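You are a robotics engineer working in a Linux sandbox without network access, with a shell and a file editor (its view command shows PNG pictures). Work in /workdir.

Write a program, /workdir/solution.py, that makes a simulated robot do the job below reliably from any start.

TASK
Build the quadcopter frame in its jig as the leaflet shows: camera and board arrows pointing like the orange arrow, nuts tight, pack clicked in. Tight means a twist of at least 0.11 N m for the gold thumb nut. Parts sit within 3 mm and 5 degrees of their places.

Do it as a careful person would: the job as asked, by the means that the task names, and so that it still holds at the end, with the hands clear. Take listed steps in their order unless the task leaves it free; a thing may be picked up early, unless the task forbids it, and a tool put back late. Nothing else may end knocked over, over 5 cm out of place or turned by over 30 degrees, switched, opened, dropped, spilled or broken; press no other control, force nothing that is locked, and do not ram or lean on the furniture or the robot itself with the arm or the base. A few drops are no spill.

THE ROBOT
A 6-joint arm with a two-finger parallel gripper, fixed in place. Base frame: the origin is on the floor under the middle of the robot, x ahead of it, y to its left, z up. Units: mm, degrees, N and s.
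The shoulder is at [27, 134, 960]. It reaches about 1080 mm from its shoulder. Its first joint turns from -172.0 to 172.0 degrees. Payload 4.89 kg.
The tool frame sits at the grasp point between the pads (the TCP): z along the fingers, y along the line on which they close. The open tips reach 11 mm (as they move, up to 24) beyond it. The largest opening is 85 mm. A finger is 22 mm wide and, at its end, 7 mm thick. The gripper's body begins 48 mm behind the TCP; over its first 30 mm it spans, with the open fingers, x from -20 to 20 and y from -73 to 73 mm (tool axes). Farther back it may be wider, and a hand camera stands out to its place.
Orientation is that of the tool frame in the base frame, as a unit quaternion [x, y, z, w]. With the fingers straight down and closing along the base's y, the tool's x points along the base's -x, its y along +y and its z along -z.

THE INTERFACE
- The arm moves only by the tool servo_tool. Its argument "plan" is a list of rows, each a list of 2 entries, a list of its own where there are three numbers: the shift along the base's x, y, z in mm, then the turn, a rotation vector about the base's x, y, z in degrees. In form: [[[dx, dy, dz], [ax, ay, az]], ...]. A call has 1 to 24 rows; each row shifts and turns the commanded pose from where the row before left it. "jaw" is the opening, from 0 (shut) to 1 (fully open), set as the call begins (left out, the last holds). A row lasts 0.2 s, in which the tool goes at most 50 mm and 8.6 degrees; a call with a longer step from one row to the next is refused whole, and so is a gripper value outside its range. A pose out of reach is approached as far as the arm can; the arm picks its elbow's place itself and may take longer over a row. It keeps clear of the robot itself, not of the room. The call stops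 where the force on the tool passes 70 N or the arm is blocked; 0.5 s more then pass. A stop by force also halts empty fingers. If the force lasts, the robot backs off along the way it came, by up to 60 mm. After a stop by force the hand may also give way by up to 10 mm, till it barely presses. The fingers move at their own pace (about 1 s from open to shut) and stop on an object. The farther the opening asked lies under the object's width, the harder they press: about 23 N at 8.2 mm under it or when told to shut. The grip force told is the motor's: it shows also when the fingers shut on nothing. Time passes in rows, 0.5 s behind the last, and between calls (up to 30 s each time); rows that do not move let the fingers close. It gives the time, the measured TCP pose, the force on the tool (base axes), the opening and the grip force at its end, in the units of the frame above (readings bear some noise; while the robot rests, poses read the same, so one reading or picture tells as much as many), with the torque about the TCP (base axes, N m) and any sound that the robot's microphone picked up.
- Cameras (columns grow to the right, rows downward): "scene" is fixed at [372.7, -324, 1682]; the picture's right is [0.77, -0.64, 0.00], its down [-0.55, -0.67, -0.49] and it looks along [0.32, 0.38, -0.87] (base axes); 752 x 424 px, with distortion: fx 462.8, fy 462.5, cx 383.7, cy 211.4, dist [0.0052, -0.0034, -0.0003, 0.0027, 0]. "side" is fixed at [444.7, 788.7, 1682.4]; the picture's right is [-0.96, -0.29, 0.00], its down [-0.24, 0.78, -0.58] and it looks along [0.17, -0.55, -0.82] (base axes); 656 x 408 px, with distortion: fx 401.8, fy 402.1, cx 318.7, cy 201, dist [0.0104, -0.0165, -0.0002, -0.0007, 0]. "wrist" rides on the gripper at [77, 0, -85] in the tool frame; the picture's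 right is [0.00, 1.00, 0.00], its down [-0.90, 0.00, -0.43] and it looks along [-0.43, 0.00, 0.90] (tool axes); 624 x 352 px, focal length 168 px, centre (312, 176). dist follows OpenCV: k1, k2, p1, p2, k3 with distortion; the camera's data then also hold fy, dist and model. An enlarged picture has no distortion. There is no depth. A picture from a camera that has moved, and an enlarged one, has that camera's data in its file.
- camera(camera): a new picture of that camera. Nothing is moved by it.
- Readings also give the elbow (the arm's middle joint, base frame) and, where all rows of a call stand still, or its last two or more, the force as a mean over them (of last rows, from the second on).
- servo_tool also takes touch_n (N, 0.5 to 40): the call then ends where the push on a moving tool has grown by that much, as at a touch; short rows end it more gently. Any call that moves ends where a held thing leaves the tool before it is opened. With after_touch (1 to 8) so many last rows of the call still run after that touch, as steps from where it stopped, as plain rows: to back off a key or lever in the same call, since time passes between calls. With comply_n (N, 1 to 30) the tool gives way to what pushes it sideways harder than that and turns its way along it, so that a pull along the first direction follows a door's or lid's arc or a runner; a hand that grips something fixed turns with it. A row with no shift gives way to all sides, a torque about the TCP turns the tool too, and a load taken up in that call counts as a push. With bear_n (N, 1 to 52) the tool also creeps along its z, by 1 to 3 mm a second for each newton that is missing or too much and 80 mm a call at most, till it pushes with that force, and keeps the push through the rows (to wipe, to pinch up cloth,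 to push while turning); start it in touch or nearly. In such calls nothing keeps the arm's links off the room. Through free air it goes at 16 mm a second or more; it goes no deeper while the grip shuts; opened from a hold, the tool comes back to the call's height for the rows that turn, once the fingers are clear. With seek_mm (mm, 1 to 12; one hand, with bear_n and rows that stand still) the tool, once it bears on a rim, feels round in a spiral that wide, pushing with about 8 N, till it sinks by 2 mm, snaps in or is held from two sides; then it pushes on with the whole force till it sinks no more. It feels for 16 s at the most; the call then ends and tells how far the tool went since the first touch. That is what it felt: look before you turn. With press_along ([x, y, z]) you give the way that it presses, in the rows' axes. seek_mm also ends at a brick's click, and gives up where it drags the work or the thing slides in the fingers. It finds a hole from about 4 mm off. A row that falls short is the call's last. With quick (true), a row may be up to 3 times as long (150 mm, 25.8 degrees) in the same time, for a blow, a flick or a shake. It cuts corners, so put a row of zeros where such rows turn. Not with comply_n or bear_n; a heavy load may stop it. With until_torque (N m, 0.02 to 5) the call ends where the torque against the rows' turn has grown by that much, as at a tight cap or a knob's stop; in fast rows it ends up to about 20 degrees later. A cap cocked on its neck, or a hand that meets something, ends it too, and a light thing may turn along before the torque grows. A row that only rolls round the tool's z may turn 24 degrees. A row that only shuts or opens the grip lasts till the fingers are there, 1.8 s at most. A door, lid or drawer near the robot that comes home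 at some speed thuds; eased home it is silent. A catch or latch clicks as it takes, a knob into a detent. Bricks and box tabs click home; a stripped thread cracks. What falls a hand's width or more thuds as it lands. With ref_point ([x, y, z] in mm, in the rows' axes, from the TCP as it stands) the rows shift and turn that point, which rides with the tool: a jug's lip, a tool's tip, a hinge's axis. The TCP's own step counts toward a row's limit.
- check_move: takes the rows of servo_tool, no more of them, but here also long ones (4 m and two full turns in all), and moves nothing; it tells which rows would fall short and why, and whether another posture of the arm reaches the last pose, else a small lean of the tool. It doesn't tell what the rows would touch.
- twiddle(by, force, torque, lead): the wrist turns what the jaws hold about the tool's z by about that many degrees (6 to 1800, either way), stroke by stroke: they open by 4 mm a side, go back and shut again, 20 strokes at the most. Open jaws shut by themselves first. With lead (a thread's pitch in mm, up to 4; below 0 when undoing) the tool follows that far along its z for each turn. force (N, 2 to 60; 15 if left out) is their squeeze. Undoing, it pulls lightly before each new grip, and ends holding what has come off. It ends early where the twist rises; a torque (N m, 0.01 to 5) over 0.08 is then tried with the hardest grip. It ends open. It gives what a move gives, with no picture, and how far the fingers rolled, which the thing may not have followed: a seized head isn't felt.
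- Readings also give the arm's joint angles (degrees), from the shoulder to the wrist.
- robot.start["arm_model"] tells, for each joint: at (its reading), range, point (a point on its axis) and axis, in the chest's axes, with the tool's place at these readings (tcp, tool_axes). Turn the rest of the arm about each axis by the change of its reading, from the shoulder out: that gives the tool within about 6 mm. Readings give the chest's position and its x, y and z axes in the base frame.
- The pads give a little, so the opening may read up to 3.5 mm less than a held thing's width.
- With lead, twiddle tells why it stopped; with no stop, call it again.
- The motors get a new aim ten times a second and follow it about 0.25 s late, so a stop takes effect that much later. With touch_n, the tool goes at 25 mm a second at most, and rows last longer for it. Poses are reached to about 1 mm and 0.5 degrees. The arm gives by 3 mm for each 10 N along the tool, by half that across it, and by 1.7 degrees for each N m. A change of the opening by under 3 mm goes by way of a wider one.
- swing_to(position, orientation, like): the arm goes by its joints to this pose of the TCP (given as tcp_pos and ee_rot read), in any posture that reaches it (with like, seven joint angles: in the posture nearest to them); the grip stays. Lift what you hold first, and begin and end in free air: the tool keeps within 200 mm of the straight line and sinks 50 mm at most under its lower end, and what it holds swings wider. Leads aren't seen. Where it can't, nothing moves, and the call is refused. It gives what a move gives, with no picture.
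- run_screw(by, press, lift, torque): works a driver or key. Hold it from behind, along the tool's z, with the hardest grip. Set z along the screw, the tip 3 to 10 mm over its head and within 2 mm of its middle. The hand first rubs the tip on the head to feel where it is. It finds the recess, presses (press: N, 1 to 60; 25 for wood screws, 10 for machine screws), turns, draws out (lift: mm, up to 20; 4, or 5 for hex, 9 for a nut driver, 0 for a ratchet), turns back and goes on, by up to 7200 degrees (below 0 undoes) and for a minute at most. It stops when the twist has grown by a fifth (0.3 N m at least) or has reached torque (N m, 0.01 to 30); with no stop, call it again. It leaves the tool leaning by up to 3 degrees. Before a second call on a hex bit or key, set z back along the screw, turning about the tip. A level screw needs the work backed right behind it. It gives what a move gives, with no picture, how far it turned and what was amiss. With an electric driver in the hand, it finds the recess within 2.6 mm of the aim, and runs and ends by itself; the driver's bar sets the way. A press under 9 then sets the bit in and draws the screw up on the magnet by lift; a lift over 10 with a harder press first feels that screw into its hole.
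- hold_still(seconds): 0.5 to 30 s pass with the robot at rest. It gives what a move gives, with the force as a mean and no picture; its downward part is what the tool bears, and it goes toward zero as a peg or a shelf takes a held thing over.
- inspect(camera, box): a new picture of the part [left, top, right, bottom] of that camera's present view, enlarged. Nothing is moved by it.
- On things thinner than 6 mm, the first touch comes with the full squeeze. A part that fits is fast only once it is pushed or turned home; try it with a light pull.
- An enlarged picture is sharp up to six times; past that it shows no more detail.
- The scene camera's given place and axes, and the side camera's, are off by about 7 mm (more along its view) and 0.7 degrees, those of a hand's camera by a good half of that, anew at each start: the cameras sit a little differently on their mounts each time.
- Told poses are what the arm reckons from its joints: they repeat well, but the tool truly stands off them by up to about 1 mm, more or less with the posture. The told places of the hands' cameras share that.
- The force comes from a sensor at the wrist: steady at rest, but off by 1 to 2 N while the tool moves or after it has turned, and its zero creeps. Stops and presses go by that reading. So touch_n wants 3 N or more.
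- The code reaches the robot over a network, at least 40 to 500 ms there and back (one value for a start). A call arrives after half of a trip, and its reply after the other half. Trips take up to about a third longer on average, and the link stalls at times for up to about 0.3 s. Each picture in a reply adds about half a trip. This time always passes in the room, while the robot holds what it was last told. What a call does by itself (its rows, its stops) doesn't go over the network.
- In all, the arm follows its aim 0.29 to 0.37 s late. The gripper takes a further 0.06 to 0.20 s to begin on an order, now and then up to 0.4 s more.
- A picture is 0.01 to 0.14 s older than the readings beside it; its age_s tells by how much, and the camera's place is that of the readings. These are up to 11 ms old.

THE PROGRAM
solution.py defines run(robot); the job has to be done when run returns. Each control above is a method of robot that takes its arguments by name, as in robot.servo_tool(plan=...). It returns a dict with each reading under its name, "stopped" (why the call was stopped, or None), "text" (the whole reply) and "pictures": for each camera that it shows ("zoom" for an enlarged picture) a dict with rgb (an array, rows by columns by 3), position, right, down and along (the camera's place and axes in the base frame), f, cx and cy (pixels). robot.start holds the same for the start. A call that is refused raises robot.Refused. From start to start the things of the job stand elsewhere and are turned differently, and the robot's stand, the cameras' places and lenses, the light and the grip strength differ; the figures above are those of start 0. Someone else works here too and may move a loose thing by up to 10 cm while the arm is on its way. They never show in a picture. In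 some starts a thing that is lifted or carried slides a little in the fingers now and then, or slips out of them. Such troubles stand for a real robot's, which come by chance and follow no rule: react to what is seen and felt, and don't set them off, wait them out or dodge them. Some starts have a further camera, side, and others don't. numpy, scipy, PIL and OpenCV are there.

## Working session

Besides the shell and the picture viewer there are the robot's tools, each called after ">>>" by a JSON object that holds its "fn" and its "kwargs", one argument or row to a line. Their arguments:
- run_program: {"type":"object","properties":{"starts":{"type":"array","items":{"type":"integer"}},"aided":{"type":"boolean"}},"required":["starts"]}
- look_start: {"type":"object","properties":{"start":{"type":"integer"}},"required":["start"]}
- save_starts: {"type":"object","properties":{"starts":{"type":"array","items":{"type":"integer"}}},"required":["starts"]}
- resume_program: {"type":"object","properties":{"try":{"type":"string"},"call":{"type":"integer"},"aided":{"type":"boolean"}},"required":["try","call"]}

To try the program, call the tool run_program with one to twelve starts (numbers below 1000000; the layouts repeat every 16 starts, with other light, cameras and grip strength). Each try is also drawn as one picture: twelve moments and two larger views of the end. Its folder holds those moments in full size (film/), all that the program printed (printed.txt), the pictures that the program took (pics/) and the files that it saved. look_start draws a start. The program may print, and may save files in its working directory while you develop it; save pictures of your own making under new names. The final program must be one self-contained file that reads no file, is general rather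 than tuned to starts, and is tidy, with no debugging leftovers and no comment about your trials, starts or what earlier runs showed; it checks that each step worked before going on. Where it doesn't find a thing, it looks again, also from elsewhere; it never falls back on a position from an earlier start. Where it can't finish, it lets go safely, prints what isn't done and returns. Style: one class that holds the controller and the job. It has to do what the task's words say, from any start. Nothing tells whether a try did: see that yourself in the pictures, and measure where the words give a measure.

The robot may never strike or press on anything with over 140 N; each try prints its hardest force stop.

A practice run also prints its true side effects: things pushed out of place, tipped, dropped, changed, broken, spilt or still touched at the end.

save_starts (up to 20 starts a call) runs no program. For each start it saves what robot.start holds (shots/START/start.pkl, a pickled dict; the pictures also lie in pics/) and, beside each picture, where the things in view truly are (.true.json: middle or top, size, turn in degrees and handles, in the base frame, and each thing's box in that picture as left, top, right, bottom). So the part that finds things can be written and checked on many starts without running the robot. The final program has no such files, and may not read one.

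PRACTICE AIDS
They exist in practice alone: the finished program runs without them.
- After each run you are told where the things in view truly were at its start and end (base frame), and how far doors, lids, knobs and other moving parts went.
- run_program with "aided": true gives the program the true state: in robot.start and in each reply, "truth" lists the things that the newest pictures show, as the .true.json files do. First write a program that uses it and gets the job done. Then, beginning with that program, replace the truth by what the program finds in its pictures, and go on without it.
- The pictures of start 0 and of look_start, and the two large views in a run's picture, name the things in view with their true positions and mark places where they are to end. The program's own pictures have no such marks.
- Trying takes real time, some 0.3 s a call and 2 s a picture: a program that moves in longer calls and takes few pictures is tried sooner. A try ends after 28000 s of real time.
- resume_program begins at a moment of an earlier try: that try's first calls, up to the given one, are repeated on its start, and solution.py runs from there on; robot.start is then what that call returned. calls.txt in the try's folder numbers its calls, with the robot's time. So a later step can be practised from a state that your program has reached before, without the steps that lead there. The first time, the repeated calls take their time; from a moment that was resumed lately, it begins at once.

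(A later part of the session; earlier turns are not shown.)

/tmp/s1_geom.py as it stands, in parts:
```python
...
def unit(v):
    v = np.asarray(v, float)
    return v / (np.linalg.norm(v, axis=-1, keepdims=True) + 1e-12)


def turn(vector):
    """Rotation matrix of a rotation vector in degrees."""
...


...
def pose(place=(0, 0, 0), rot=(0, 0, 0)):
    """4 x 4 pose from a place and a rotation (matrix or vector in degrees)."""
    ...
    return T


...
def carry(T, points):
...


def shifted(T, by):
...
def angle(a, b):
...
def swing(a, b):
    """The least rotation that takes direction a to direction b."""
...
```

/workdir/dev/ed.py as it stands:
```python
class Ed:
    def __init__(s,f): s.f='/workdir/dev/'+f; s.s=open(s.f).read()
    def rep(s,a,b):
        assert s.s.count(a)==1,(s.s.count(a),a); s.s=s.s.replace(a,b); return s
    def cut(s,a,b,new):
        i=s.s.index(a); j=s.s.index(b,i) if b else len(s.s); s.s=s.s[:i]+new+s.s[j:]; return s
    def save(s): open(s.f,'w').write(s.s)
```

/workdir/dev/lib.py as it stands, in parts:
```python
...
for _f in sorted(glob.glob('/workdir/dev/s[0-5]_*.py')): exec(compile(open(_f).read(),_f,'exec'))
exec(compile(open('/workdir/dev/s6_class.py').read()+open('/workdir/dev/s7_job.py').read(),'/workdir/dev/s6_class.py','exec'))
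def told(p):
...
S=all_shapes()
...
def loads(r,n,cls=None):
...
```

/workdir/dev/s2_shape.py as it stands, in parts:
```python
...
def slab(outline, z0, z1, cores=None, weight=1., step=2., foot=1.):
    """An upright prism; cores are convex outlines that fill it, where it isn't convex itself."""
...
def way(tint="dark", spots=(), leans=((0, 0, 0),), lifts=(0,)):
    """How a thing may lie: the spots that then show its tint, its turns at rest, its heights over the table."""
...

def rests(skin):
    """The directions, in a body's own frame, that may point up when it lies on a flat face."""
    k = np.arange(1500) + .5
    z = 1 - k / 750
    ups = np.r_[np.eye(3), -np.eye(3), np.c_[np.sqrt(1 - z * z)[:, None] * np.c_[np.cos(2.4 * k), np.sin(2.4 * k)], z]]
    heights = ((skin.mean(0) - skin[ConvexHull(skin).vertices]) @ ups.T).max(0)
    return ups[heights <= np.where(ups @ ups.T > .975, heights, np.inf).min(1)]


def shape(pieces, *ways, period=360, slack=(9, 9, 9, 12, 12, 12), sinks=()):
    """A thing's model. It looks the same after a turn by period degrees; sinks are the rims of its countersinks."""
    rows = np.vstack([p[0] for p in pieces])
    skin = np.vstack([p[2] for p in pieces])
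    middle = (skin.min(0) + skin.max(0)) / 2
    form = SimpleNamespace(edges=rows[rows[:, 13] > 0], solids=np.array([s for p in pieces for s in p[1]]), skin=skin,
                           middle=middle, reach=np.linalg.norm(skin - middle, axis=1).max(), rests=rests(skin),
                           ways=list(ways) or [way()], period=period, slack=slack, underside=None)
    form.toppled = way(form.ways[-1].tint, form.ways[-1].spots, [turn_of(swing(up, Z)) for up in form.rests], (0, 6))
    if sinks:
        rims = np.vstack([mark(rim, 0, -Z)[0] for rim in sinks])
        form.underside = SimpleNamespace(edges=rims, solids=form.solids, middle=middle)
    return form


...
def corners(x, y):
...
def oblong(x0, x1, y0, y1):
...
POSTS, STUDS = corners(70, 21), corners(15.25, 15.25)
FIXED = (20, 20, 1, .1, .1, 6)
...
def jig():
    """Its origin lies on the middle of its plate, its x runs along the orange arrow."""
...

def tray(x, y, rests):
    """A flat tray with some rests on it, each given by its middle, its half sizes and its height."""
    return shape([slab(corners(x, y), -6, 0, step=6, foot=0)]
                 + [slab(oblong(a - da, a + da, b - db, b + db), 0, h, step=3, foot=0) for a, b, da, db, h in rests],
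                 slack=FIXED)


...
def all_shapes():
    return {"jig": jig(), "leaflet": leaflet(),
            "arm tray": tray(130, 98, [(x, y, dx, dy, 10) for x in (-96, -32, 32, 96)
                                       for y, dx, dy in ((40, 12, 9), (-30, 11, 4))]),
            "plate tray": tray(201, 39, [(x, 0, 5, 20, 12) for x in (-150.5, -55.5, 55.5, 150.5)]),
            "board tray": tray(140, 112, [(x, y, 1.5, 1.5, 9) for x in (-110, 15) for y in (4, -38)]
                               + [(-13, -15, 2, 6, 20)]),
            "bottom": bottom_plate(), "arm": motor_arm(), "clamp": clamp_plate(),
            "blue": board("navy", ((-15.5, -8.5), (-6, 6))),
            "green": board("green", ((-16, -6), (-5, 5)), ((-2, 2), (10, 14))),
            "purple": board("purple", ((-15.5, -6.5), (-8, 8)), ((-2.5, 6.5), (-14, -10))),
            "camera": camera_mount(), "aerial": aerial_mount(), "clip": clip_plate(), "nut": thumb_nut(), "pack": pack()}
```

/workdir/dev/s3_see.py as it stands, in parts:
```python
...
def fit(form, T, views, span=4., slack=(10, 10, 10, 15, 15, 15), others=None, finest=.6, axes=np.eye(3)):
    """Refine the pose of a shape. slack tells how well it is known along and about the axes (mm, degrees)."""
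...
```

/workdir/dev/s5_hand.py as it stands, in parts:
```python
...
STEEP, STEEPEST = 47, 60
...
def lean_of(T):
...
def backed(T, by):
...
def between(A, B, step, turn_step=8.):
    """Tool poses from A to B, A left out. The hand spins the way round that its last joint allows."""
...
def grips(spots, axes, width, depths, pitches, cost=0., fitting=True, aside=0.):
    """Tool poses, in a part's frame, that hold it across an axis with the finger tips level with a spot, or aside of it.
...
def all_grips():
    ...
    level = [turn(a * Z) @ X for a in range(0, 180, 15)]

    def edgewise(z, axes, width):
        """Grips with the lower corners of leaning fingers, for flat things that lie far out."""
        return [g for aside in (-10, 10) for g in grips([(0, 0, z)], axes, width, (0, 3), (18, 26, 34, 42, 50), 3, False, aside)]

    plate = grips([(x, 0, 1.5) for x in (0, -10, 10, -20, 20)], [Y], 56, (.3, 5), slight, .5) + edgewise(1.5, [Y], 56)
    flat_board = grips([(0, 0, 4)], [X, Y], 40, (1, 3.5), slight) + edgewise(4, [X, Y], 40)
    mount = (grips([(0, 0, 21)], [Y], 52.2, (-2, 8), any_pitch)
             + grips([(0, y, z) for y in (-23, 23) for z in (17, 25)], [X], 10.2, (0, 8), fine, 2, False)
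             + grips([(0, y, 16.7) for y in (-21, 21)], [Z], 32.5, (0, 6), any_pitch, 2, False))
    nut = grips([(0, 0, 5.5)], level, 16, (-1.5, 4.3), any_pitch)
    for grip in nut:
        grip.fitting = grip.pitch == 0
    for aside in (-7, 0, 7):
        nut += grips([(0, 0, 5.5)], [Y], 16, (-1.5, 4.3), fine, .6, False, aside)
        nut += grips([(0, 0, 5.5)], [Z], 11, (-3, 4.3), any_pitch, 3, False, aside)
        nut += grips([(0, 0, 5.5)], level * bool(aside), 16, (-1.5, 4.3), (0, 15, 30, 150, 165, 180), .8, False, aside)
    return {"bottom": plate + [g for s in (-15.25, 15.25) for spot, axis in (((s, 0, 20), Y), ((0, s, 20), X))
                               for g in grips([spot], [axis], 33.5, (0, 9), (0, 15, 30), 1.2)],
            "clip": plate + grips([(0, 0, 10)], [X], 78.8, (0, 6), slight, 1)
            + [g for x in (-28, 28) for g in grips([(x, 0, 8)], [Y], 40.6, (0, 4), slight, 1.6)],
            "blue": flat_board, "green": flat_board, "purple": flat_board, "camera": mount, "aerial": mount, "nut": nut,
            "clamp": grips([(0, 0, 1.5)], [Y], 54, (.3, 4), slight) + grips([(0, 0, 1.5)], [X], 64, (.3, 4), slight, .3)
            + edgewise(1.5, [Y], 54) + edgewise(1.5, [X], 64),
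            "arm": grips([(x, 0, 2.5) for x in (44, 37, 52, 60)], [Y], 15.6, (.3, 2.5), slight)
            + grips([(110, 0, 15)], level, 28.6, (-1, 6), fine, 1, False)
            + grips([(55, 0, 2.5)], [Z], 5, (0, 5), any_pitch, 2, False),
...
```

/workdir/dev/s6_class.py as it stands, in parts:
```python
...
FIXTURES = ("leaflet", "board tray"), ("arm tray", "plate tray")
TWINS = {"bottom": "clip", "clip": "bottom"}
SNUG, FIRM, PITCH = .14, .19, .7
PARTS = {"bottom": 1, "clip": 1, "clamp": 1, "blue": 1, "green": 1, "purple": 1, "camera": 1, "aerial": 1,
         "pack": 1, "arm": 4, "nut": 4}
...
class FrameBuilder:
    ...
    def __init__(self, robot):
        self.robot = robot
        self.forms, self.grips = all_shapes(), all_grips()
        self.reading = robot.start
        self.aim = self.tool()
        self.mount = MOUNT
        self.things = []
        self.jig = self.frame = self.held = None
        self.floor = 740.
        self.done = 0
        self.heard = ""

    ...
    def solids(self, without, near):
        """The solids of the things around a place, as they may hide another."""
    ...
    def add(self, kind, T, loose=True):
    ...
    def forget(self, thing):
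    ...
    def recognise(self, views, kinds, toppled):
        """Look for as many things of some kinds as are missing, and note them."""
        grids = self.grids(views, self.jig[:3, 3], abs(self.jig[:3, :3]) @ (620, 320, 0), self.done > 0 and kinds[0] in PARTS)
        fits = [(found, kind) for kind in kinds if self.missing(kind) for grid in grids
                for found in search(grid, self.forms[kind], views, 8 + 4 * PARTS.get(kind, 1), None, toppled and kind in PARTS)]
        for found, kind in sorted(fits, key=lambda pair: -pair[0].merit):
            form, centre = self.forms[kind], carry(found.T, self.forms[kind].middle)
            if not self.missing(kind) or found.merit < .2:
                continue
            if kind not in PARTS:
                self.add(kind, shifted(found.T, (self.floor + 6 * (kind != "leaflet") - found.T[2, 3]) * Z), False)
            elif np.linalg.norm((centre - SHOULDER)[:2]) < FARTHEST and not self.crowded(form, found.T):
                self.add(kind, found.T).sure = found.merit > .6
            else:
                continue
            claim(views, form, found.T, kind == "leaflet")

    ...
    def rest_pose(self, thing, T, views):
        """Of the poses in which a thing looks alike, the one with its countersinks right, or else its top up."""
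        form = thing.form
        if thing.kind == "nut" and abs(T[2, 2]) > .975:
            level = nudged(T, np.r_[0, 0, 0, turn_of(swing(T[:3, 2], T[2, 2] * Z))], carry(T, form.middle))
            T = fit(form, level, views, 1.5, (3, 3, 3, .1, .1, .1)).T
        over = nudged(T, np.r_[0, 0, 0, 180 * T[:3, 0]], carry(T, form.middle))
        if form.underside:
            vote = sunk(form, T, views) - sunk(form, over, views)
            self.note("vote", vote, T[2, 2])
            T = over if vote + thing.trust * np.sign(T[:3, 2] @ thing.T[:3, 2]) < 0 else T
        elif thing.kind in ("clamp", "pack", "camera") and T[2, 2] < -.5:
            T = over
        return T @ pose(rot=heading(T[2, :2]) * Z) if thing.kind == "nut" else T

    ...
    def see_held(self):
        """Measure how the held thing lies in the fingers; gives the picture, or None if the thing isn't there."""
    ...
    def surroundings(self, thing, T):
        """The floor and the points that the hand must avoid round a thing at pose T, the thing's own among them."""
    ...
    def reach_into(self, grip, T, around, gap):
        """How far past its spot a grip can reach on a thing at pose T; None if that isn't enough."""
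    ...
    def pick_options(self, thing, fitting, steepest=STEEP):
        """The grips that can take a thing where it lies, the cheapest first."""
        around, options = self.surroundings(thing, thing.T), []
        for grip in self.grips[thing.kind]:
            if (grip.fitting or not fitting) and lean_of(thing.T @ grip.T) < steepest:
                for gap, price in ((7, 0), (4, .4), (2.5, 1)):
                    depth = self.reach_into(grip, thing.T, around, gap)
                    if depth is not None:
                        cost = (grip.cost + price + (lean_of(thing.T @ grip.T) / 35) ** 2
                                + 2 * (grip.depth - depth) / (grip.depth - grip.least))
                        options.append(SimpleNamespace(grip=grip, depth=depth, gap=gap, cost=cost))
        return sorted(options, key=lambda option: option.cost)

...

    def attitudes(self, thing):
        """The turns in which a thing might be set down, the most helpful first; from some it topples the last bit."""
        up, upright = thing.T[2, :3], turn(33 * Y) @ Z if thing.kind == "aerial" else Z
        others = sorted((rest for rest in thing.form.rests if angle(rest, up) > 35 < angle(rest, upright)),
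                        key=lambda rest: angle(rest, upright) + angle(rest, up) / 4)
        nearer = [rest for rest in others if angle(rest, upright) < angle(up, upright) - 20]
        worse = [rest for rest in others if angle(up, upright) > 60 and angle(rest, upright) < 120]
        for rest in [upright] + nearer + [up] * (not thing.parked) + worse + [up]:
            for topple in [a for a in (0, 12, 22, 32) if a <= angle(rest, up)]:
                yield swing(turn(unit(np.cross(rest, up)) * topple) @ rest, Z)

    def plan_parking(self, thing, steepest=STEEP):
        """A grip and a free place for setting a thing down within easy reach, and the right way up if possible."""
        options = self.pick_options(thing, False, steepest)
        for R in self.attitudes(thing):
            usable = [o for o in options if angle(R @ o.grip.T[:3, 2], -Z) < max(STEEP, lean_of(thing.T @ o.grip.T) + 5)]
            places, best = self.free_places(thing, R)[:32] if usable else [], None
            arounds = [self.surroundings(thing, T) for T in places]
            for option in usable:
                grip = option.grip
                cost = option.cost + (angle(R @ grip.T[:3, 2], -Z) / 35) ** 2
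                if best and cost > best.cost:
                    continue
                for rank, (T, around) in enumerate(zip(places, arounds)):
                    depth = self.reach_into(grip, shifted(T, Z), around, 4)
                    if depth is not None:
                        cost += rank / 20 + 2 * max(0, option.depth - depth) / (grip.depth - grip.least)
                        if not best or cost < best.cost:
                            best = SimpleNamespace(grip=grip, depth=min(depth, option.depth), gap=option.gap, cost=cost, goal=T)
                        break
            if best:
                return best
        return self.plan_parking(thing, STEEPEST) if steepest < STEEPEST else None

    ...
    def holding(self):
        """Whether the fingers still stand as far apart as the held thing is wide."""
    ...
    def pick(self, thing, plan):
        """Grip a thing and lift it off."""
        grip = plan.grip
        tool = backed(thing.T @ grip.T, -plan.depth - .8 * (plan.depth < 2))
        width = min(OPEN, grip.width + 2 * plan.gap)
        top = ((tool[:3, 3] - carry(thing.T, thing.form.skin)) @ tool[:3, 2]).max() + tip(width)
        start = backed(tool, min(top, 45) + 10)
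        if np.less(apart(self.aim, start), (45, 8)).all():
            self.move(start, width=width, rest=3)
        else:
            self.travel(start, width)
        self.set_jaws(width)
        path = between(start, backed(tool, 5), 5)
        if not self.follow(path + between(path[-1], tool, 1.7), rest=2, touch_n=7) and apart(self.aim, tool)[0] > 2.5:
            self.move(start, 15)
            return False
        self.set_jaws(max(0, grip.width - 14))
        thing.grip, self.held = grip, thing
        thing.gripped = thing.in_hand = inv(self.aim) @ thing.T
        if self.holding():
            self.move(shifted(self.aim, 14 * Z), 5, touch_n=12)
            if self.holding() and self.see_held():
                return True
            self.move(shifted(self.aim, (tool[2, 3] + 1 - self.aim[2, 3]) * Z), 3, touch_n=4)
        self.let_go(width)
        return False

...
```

View /tmp/a.png

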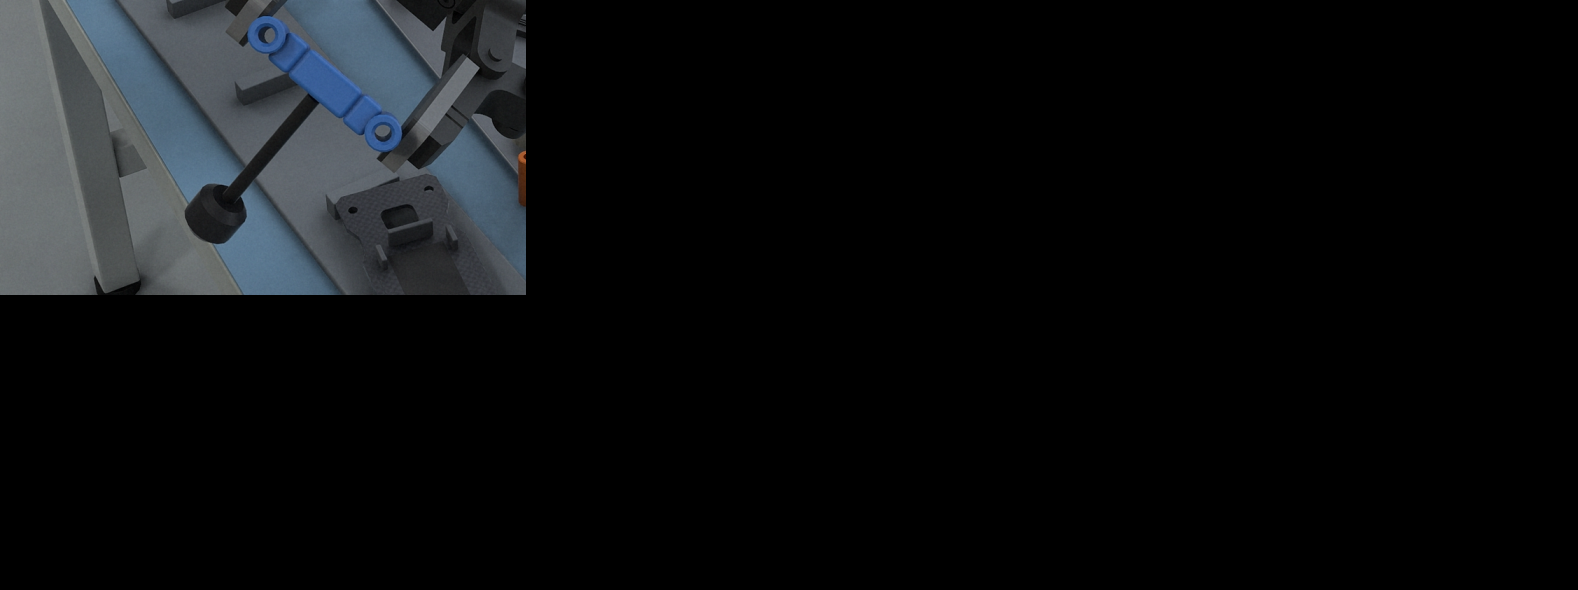

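```bash
cd /workdir/dev; cp -r /workdir/dev /tmp/dev_bak5; python - <<'E'
from ed import Ed
e=Ed('s2_shape.py')
e.cut('def rests(skin):','def shape(','''def settling(skin):
    """Many directions that may point up in a body's own frame, and for each the one that does once it lies at rest."""
    k = np.arange(1500) + .5
    z = 1 - k / 750
    ups = np.r_[np.eye(3), -np.eye(3), np.c_[np.sqrt(1 - z * z)[:, None] * np.c_[np.cos(2.4 * k), np.sin(2.4 * k)], z]]
    heights = ((skin.mean(0) - skin[ConvexHull(skin).vertices]) @ ups.T).max(0)
    lower = np.where(ups @ ups.T > .975, heights, np.inf).argmin(1)
    for _ in range(5):
        lower = lower[lower]
    return ups, lower


''')
e.rep("reach=np.linalg.norm(skin - middle, axis=1).max(), rests=rests(skin),\n","reach=np.linalg.norm(skin - middle, axis=1).max(),\n                           ups=ups, ends=ups[ends], rests=ups[np.unique(ends)],\n")
e.rep("    middle = (skin.min(0) + skin.max(0)) / 2\n","    middle = (skin.min(0) + skin.max(0)) / 2\n    ups, ends = settling(skin)\n")
e.rep('''def tray(x, y, rests):
    """A flat tray with some rests on it, each given by its middle, its half sizes and its height."""
    return shape([slab(corners(x, y), -6, 0, step=6, foot=0)]
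                 + [slab(oblong(a - da, a + da, b - db, b + db), 0, h, step=3, foot=0) for a, b, da, db, h in rests],
                 slack=FIXED)
''','''def tray(x, y, rests, covered=()):
    """A flat tray with rests on it, bare or covered by parts, each given by its middle, half sizes and height."""
    return shape([slab(corners(x, y), -6, 0, step=6, foot=0)]
                 + [slab(oblong(a - da, a + da, b - db, b + db), 0, h, weight=weight, step=3, foot=0)
                    for group, weight in ((rests, 1), (covered, 0)) for a, b, da, db, h in group], slack=FIXED)
''')
e.rep("+ [(-13, -15, 2, 6, 20)]),","""+ [(-13, -15, 2, 6, 20)],
                               [(-86.5, 69.5, 12.5, 12.5, 12), (6.5, 69.5, 10.5, 10.5, 12), (89.5, 69.5, 10.5, 10.5, 12),
                                (89.5, -10.5, 10.5, 10.5, 12)]),""")
e.save()

e=Ed('s5_hand.py')
e.cut('    def edgewise(','    mount = (','''    def edgewise(z, axes, width):
        """Grips with the corners of the fingers, for flat things that lie far out, hemmed in or upside down."""
        pitches = [p for lean in (0, 18, 26, 34, 42, 46, 52) for p in (lean, 180 - lean)]
        return ([g for aside in (-10, 10) for g in grips([(0, 0, z)], axes, width, (0, 3), pitches, 3, False, aside)]
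                + grips([(0, 0, z)], axes, width, (0, 3), (168, 180), 1, False))

    plate = grips([(x, 0, 1.5) for x in (0, -10, 10, -20, 20)], [Y], 56, (.3, 5), slight, .5) + edgewise(1.5, [Y], 56)
    flat_board = (grips([(0, 0, 4)], [X, Y], 40, (1, 3.5), slight) + edgewise(4, [X, Y], 40)
                  + grips([(0, 0, 4)], level[3::6], 53, (.5, 3.5), (0, 12, 168, 180), 2.5, False)
                  + [g for x, y in STUDS for z, pitch in ((6.2, 0), (1.8, 180)) for aside in (-6, 0, 6)
                     for g in grips([(x, y, z)], level[::2], 7.6, (0, 1.2), [pitch], 4, False, aside)])
''')
e.rep("for g in grips([spot], [axis], 33.5, (0, 9), (0, 15, 30), 1.2)],","for g in grips([spot], [axis], 33.5, (0, 9), any_pitch, 1.2)]\n            + [g for x in (0, -40, 40) for y in (-22, 22) for g in grips([(x, y, 1.5)], [Z], 3, (0, 4), any_pitch, 3, False)],")
e.save()

e=Ed('s6_class.py')
e.rep('TWINS = {','BOARDS = "blue", "green", "purple"\nTWINS = {')
e.rep("        self.things = []\n","        self.things, self.balked = [], []\n")
e.rep('''                self.add(kind, shifted(found.T, (self.floor + 6 * (kind != "leaflet") - found.T[2, 3]) * Z), False)
''','''                T = found.T @ pose(rot=180 * (kind != "leaflet" and found.T[:3, 0] @ self.jig[:3, 0] < 0) * Z)
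                self.add(kind, shifted(T, (self.floor + 6 * (kind != "leaflet") - T[2, 3]) * Z), False)
''')
e.rep('''        """Of the poses in which a thing looks alike, the one with its countersinks right, or else its top up."""''',
'''        """Of the poses in which a thing looks alike, the one with its arrow or countersinks right, or else its top up."""''')
e.rep('''        if form.underside:
''','''        if thing.kind in BOARDS:
            others = self.solids(thing, carry(T, form.middle))
            fits = [fit(form, side @ pose(rot=a * Z), views, 2.5, form.slack, others) for side in (T, over) for a in (0, 90, 180, 270)]
            T = max(fits, key=lambda f: f.score + .025 * f.T[2, 2]).T
        elif form.underside:
''')
e.rep('''        """The grips that can take a thing where it lies, the cheapest first."""
        around, options = self.surroundings(thing, thing.T), []
        for grip in self.grips[thing.kind]:
            if (grip.fitting or not fitting) and lean_of(thing.T @ grip.T) < steepest:
                for gap, price in ((7, 0), (4, .4), (2.5, 1)):
                    depth = self.reach_into(grip, thing.T, around, gap)
                    if depth is not None:
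                        cost = (grip.cost + price + (lean_of(thing.T @ grip.T) / 35) ** 2
                                + 2 * (grip.depth - depth) / (grip.depth - grip.least))
                        options.append(SimpleNamespace(grip=grip, depth=depth, gap=gap, cost=cost))
''','''        """The grips that can take a thing where it lies, the cheapest first; one that failed twice there is left out."""
        around, options = self.surroundings(thing, thing.T), []
        for grip in self.grips[thing.kind]:
            tool = thing.T @ grip.T
            if fitting and not grip.fitting or lean_of(tool) >= steepest:
                continue
            failures = sum(np.linalg.norm(tool[:3, 3] - T[:3, 3]) < 7 and abs(tool[:3, 1] @ T[:3, 1]) > .92 for T in self.balked)
            for gap, price in ((7, 0), (4, .4), (2.5, 1)) * (failures < 2):
                depth = self.reach_into(grip, thing.T, around, gap)
                if depth is not None:
                    cost = (grip.cost + price + 1.5 * failures + (lean_of(tool) / 35) ** 2
                            + 2 * (grip.depth - depth) / (grip.depth - grip.least))
                    options.append(SimpleNamespace(grip=grip, depth=depth, gap=gap, cost=cost))
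''')
e.cut('    def attitudes(','            places, best =','''    def attitudes(self, thing):
        """How a thing might be set down, the most helpful first: its turn, and how far the hand may lean for that.

        From a slanting turn it topples the rest of the way.
        """
        form = thing.form
        up, upright = thing.T[2, :3], turn(33 * Y) @ Z if thing.kind == "aerial" else Z
        others = sorted((rest for rest in form.rests if angle(rest, up) > 35 < angle(rest, upright)),
                        key=lambda rest: angle(rest, upright) + angle(rest, up) / 4)
        better = [upright] + [rest for rest in others if angle(rest, upright) < angle(up, upright) - 20]
        worse = [rest for rest in others if angle(up, upright) > 60 and angle(rest, upright) < 120]
        slight, far = (0, 12, 22, 32), (45, 58, 68, 78)
        for rests, slants in ((better, slight), (better, far), ([up] * (not thing.parked) + worse + [up], slight)):
            for rest, slant in itertools.product(rests, slants):
                for towards in (up, Y, -Y, X, -X) if slants is far else (up,):
                    start, beyond = (turn(unit(np.cross(rest, towards)) * a) @ rest for a in (slant, slant + 5))
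                    if slants is slight and slant <= angle(rest, up):
                        yield swing(start, Z), STEEP
                    elif slant < angle(rest, up) and angle(form.ends[(form.ups @ beyond).argmax()], rest) < 15:
                        yield swing(start, Z), STEEPEST

    def plan_parking(self, thing, steepest=STEEP):
        """A grip and a free place for setting a thing down within easy reach, and the right way up if possible."""
        options = self.pick_options(thing, False, steepest)
        for R, lean in self.attitudes(thing):
            usable = [o for o in options if angle(R @ o.grip.T[:3, 2], -Z) < max(lean, lean_of(thing.T @ o.grip.T) + 5)]
''')
e.rep('''        path = between(start, backed(tool, 5), 5)
''','''        self.balked.append(thing.T @ grip.T)
        path = between(start, backed(tool, 5), 5)
''')
e.rep('''            if self.holding() and self.see_held():
                return True
''','''            if self.holding() and self.see_held():
                self.balked.pop()
                return True
''')
e.save()
E
cat > /tmp/t6.py <<'E'
exec(open('/workdir/dev/lib.py').read())
for k in PARTS: print(k,len(all_grips()[k]),np.round(S[k].rests,1).tolist() if k in('blue','bottom','clip','clamp') else len(S[k].rests))
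b=loads('025_start251',int(sorted(glob.glob('/workdir/runs/025_start251/state*'))[0].split('state')[1][:-4]))
b.balked=[]
def show(th):
    t0=time.process_time();p=b.plan_parking(th)
    print(th.kind,'tilt %.0f'%angle(th.T[:3,2],Z),'->',p and 'w%.0f pitch %.0f d%.1f picklean %.0f droplean %.0f goaltilt %.0f'%(p.grip.width,p.grip.pitch,p.depth,lean_of(th.T@p.grip.T),lean_of(p.goal@p.grip.T),angle(p.goal[:3,2],Z)),'%.1fs'%(time.process_time()-t0),flush=True)
rng=np.random.default_rng(1)
for kind in ('blue','clamp','bottom','clip'):
  for up in S[kind].rests:
    if up[2]>.9: continue
    for k in range(2):
        R=turn(rng.uniform(0,360)*Z)@swing(up,Z);T=pose(rot=R);T[:3,3]=np.array([700,640,0])-R@S[kind].middle;T[2,3]+=b.floor-carry(T,S[kind].skin)[:,2].min()
        th=b.add(kind,T);show(th);b.forget(th)
E
python /tmp/t6.py
```

```text
bottom 680 [[0.0, 0.0, 1.0], [-0.0, -1.0, -0.0], [-0.0, -0.0, -1.0], [-0.0, 0.9, 0.5], [0.0, 1.0, -0.1], [1.0, 0.0, -0.2], [-1.0, -0.0, -0.3], [-0.0, -0.5, -0.9]]
clip 254 [[0.0, 1.0, 0.0], [0.0, 0.0, 1.0], [-0.0, -1.0, -0.0], [-0.0, -0.0, -1.0], [-0.0, 0.9, 0.5]]
clamp 256 [[0.0, 1.0, 0.0], [0.0, 0.0, 1.0], [-1.0, -0.0, -0.0], [-0.0, -1.0, -0.0], [-0.0, -0.0, -1.0]]
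blue 568 [[0.0, 0.0, 1.0], [-1.0, -0.0, -0.0], [-0.0, -1.0, -0.0], [-0.0, -0.0, -1.0]]
green 568 4
purple 568 4
camera 528 10
aerial 528 6
pack 336 6
arm 1272 4
nut 1488 17
blue tilt 90 -> w40 pitch 46 d3.0 picklean 44 droplean 46 goaltilt 0 0.1s
blue tilt 90 -> w40 pitch 128 d3.0 picklean 38 droplean 50 goaltilt 78 0.1s
blue tilt 90 -> w40 pitch 46 d3.0 picklean 44 droplean 46 goaltilt 0 0.1s
blue tilt 90 -> w40 pitch 128 d3.0 picklean 38 droplean 50 goaltilt 78 0.1s
blue tilt 180 -> w40 pitch 134 d1.2 picklean 46 droplean 56 goaltilt 78 0.5s
blue tilt 180 -> w40 pitch 134 d3.0 picklean 46 droplean 44 goaltilt 90 0.3s
clamp tilt 90 -> w64 pitch 46 d3.0 picklean 44 droplean 46 goaltilt 0 0.1s
clamp tilt 90 -> w64 pitch 128 d3.0 picklean 38 droplean 38 goaltilt 90 0.1s
clamp tilt 90 -> w54 pitch 46 d3.0 picklean 44 droplean 46 goaltilt 0 0.1s
clamp tilt 90 -> w54 pitch 128 d3.0 picklean 38 droplean 50 goaltilt 78 0.1s
clamp tilt 90 -> w64 pitch 128 d3.0 picklean 38 droplean 50 goaltilt 78 0.1s
clamp tilt 90 -> w64 pitch 46 d3.0 picklean 44 droplean 46 goaltilt 0 0.1s
clamp tilt 180 -> w64 pitch 138 d1.7 picklean 42 droplean 36 goaltilt 102 0.1s
clamp tilt 180 -> w64 pitch 134 d1.9 picklean 46 droplean 44 goaltilt 90 0.1s
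bottom tilt 90 -> w34 pitch 45 d9.0 picklean 45 droplean 45 goaltilt 0 0.2s
bottom tilt 90 -> w34 pitch 45 d9.0 picklean 45 droplean 45 goaltilt 0 0.2s
bottom tilt 180 -> w56 pitch 138 d3.0 picklean 42 droplean 38 goaltilt 100 0.2s
bottom tilt 180 -> w56 pitch 146 d3.0 picklean 34 droplean 40 goaltilt 106 0.3s
bottom tilt 61 -> w34 pitch 60 d9.0 picklean 1 droplean 38 goaltilt 22 0.2s
bottom tilt 61 -> w34 pitch 60 d9.0 picklean 1 droplean 38 goaltilt 22 0.2s
bottom tilt 98 -> w34 pitch 60 d9.0 picklean 38 droplean 38 goaltilt 22 0.2s
bottom tilt 98 -> w3 pitch 90 d4.0 picklean 8 droplean 29 goaltilt 61 0.2s
bottom tilt 101 -> w3 pitch 45 d4.0 picklean 46 droplean 41 goaltilt 64 0.3s
bottom tilt 101 -> w3 pitch 45 d4.0 picklean 46 droplean 53 goaltilt 58 0.3s
bottom tilt 106 -> w3 pitch 135 d4.0 picklean 47 droplean 60 goaltilt 45 0.3s
bottom tilt 106 -> w3 pitch 135 d4.0 picklean 47 droplean 60 goaltilt 45 0.3s
bottom tilt 149 -> w56 pitch 146 d3.0 picklean 45 droplean 46 goaltilt 100 0.2s
bottom tilt 149 -> w34 pitch 90 d8.6 picklean 59 droplean 58 goaltilt 32 0.3s
clip tilt 90 -> None 0.0s
clip tilt 90 -> w79 pitch 40 d2.5 picklean 50 droplean 40 goaltilt 0 0.2s
clip tilt 90 -> w79 pitch 40 d1.2 picklean 50 droplean 40 goaltilt 0 0.2s
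clip tilt 90 -> None 0.0s
clip tilt 180 -> w56 pitch 134 d3.0 picklean 46 droplean 56 goaltilt 78 0.2s
clip tilt 180 -> w56 pitch 134 d3.0 picklean 46 droplean 56 goaltilt 78 0.2s
clip tilt 61 -> None 0.0s
clip tilt 61 -> w79 pitch 24 d4.5 picklean 37 droplean 24 goaltilt 0 0.2s
```

```bash
cd /workdir/dev; wc -l s*.py tail*.py build.py lib.py; cat build.py; cat /tmp/t6.py
```

```text
     9 s0_head.py
    70 s1_geom.py
   307 s2_shape.py
   177 s3_see.py
   172 s4_find.py
   148 s5_hand.py
   583 s6_class.py
   213 s7_job.py
    30 sm.py
     7 sv.py
     8 sv2.py
   150 tail_dev.py
     4 tail_final.py
    16 build.py
    99 lib.py
  1993 total
import glob,sys,json,re
src="".join(open(f).read()+("\n" if not f.endswith(('s6_class.py','s7_job.py')) else "") for f in sorted(glob.glob('/workdir/dev/s[0-7]_*.py')))
cfg=dict(a.split('=',1) for a in sys.argv[1:])
if 'final' in cfg:
    src=src[:src.index("\n    def note(self")]
    src="".join(l for l in src.splitlines(True) if not re.match(r"\s*self\.(note|checkpoint)\(",l))
    src=src.replace("STEPS[self.done:]:\n            self.fit_part","STEPS:\n            self.fit_part")
    open('/workdir/solution.py','w').write(src+open('/workdir/dev/tail_final.py').read())
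else:
    if 'stop' in cfg: cfg['stop']=int(cfg['stop'])
    if 'trace' in cfg: cfg['trace']=cfg['trace'].split(',')
    if 'exp' in cfg: cfg['exp']=open(cfg['exp']).read()
    if 'state' in cfg:
        r,n=cfg['state'].split(':'); cfg['state']=open(glob.glob(f'/workdir/runs/{r}*/state{n}.pkl')[0],'rb').read().hex()
    open('/workdir/solution.py','w').write(src+open('/workdir/dev/tail_dev.py').read().replace('__CFG__',repr(cfg)))
compile(open('/workdir/solution.py').read(),'solution.py','exec')
exec(open('/workdir/dev/lib.py').read())
for k in PARTS: print(k,len(all_grips()[k]),np.round(S[k].rests,1).tolist() if k in('blue','bottom','clip','clamp') else len(S[k].rests))
b=loads('025_start251',int(sorted(glob.glob('/workdir/runs/025_start251/state*'))[0].split('state')[1][:-4]))
b.balked=[]
def show(th):
    t0=time.process_time();p=b.plan_parking(th)
    print(th.kind,'tilt %.0f'%angle(th.T[:3,2],Z),'->',p and 'w%.0f pitch %.0f d%.1f picklean %.0f droplean %.0f goaltilt %.0f'%(p.grip.width,p.grip.pitch,p.depth,lean_of(th.T@p.grip.T),lean_of(p.goal@p.grip.T),angle(p.goal[:3,2],Z)),'%.1fs'%(time.process_time()-t0),flush=True)
rng=np.random.default_rng(1)
for kind in ('blue','clamp','bottom','clip'):
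  for up in S[kind].rests:
    if up[2]>.9: continue
    for k in range(2):
        R=turn(rng.uniform(0,360)*Z)@swing(up,Z);T=pose(rot=R);T[:3,3]=np.array([700,640,0])-R@S[kind].middle;T[2,3]+=b.floor-carry(T,S[kind].skin)[:,2].min()
        th=b.add(kind,T);show(th);b.forget(th)
```

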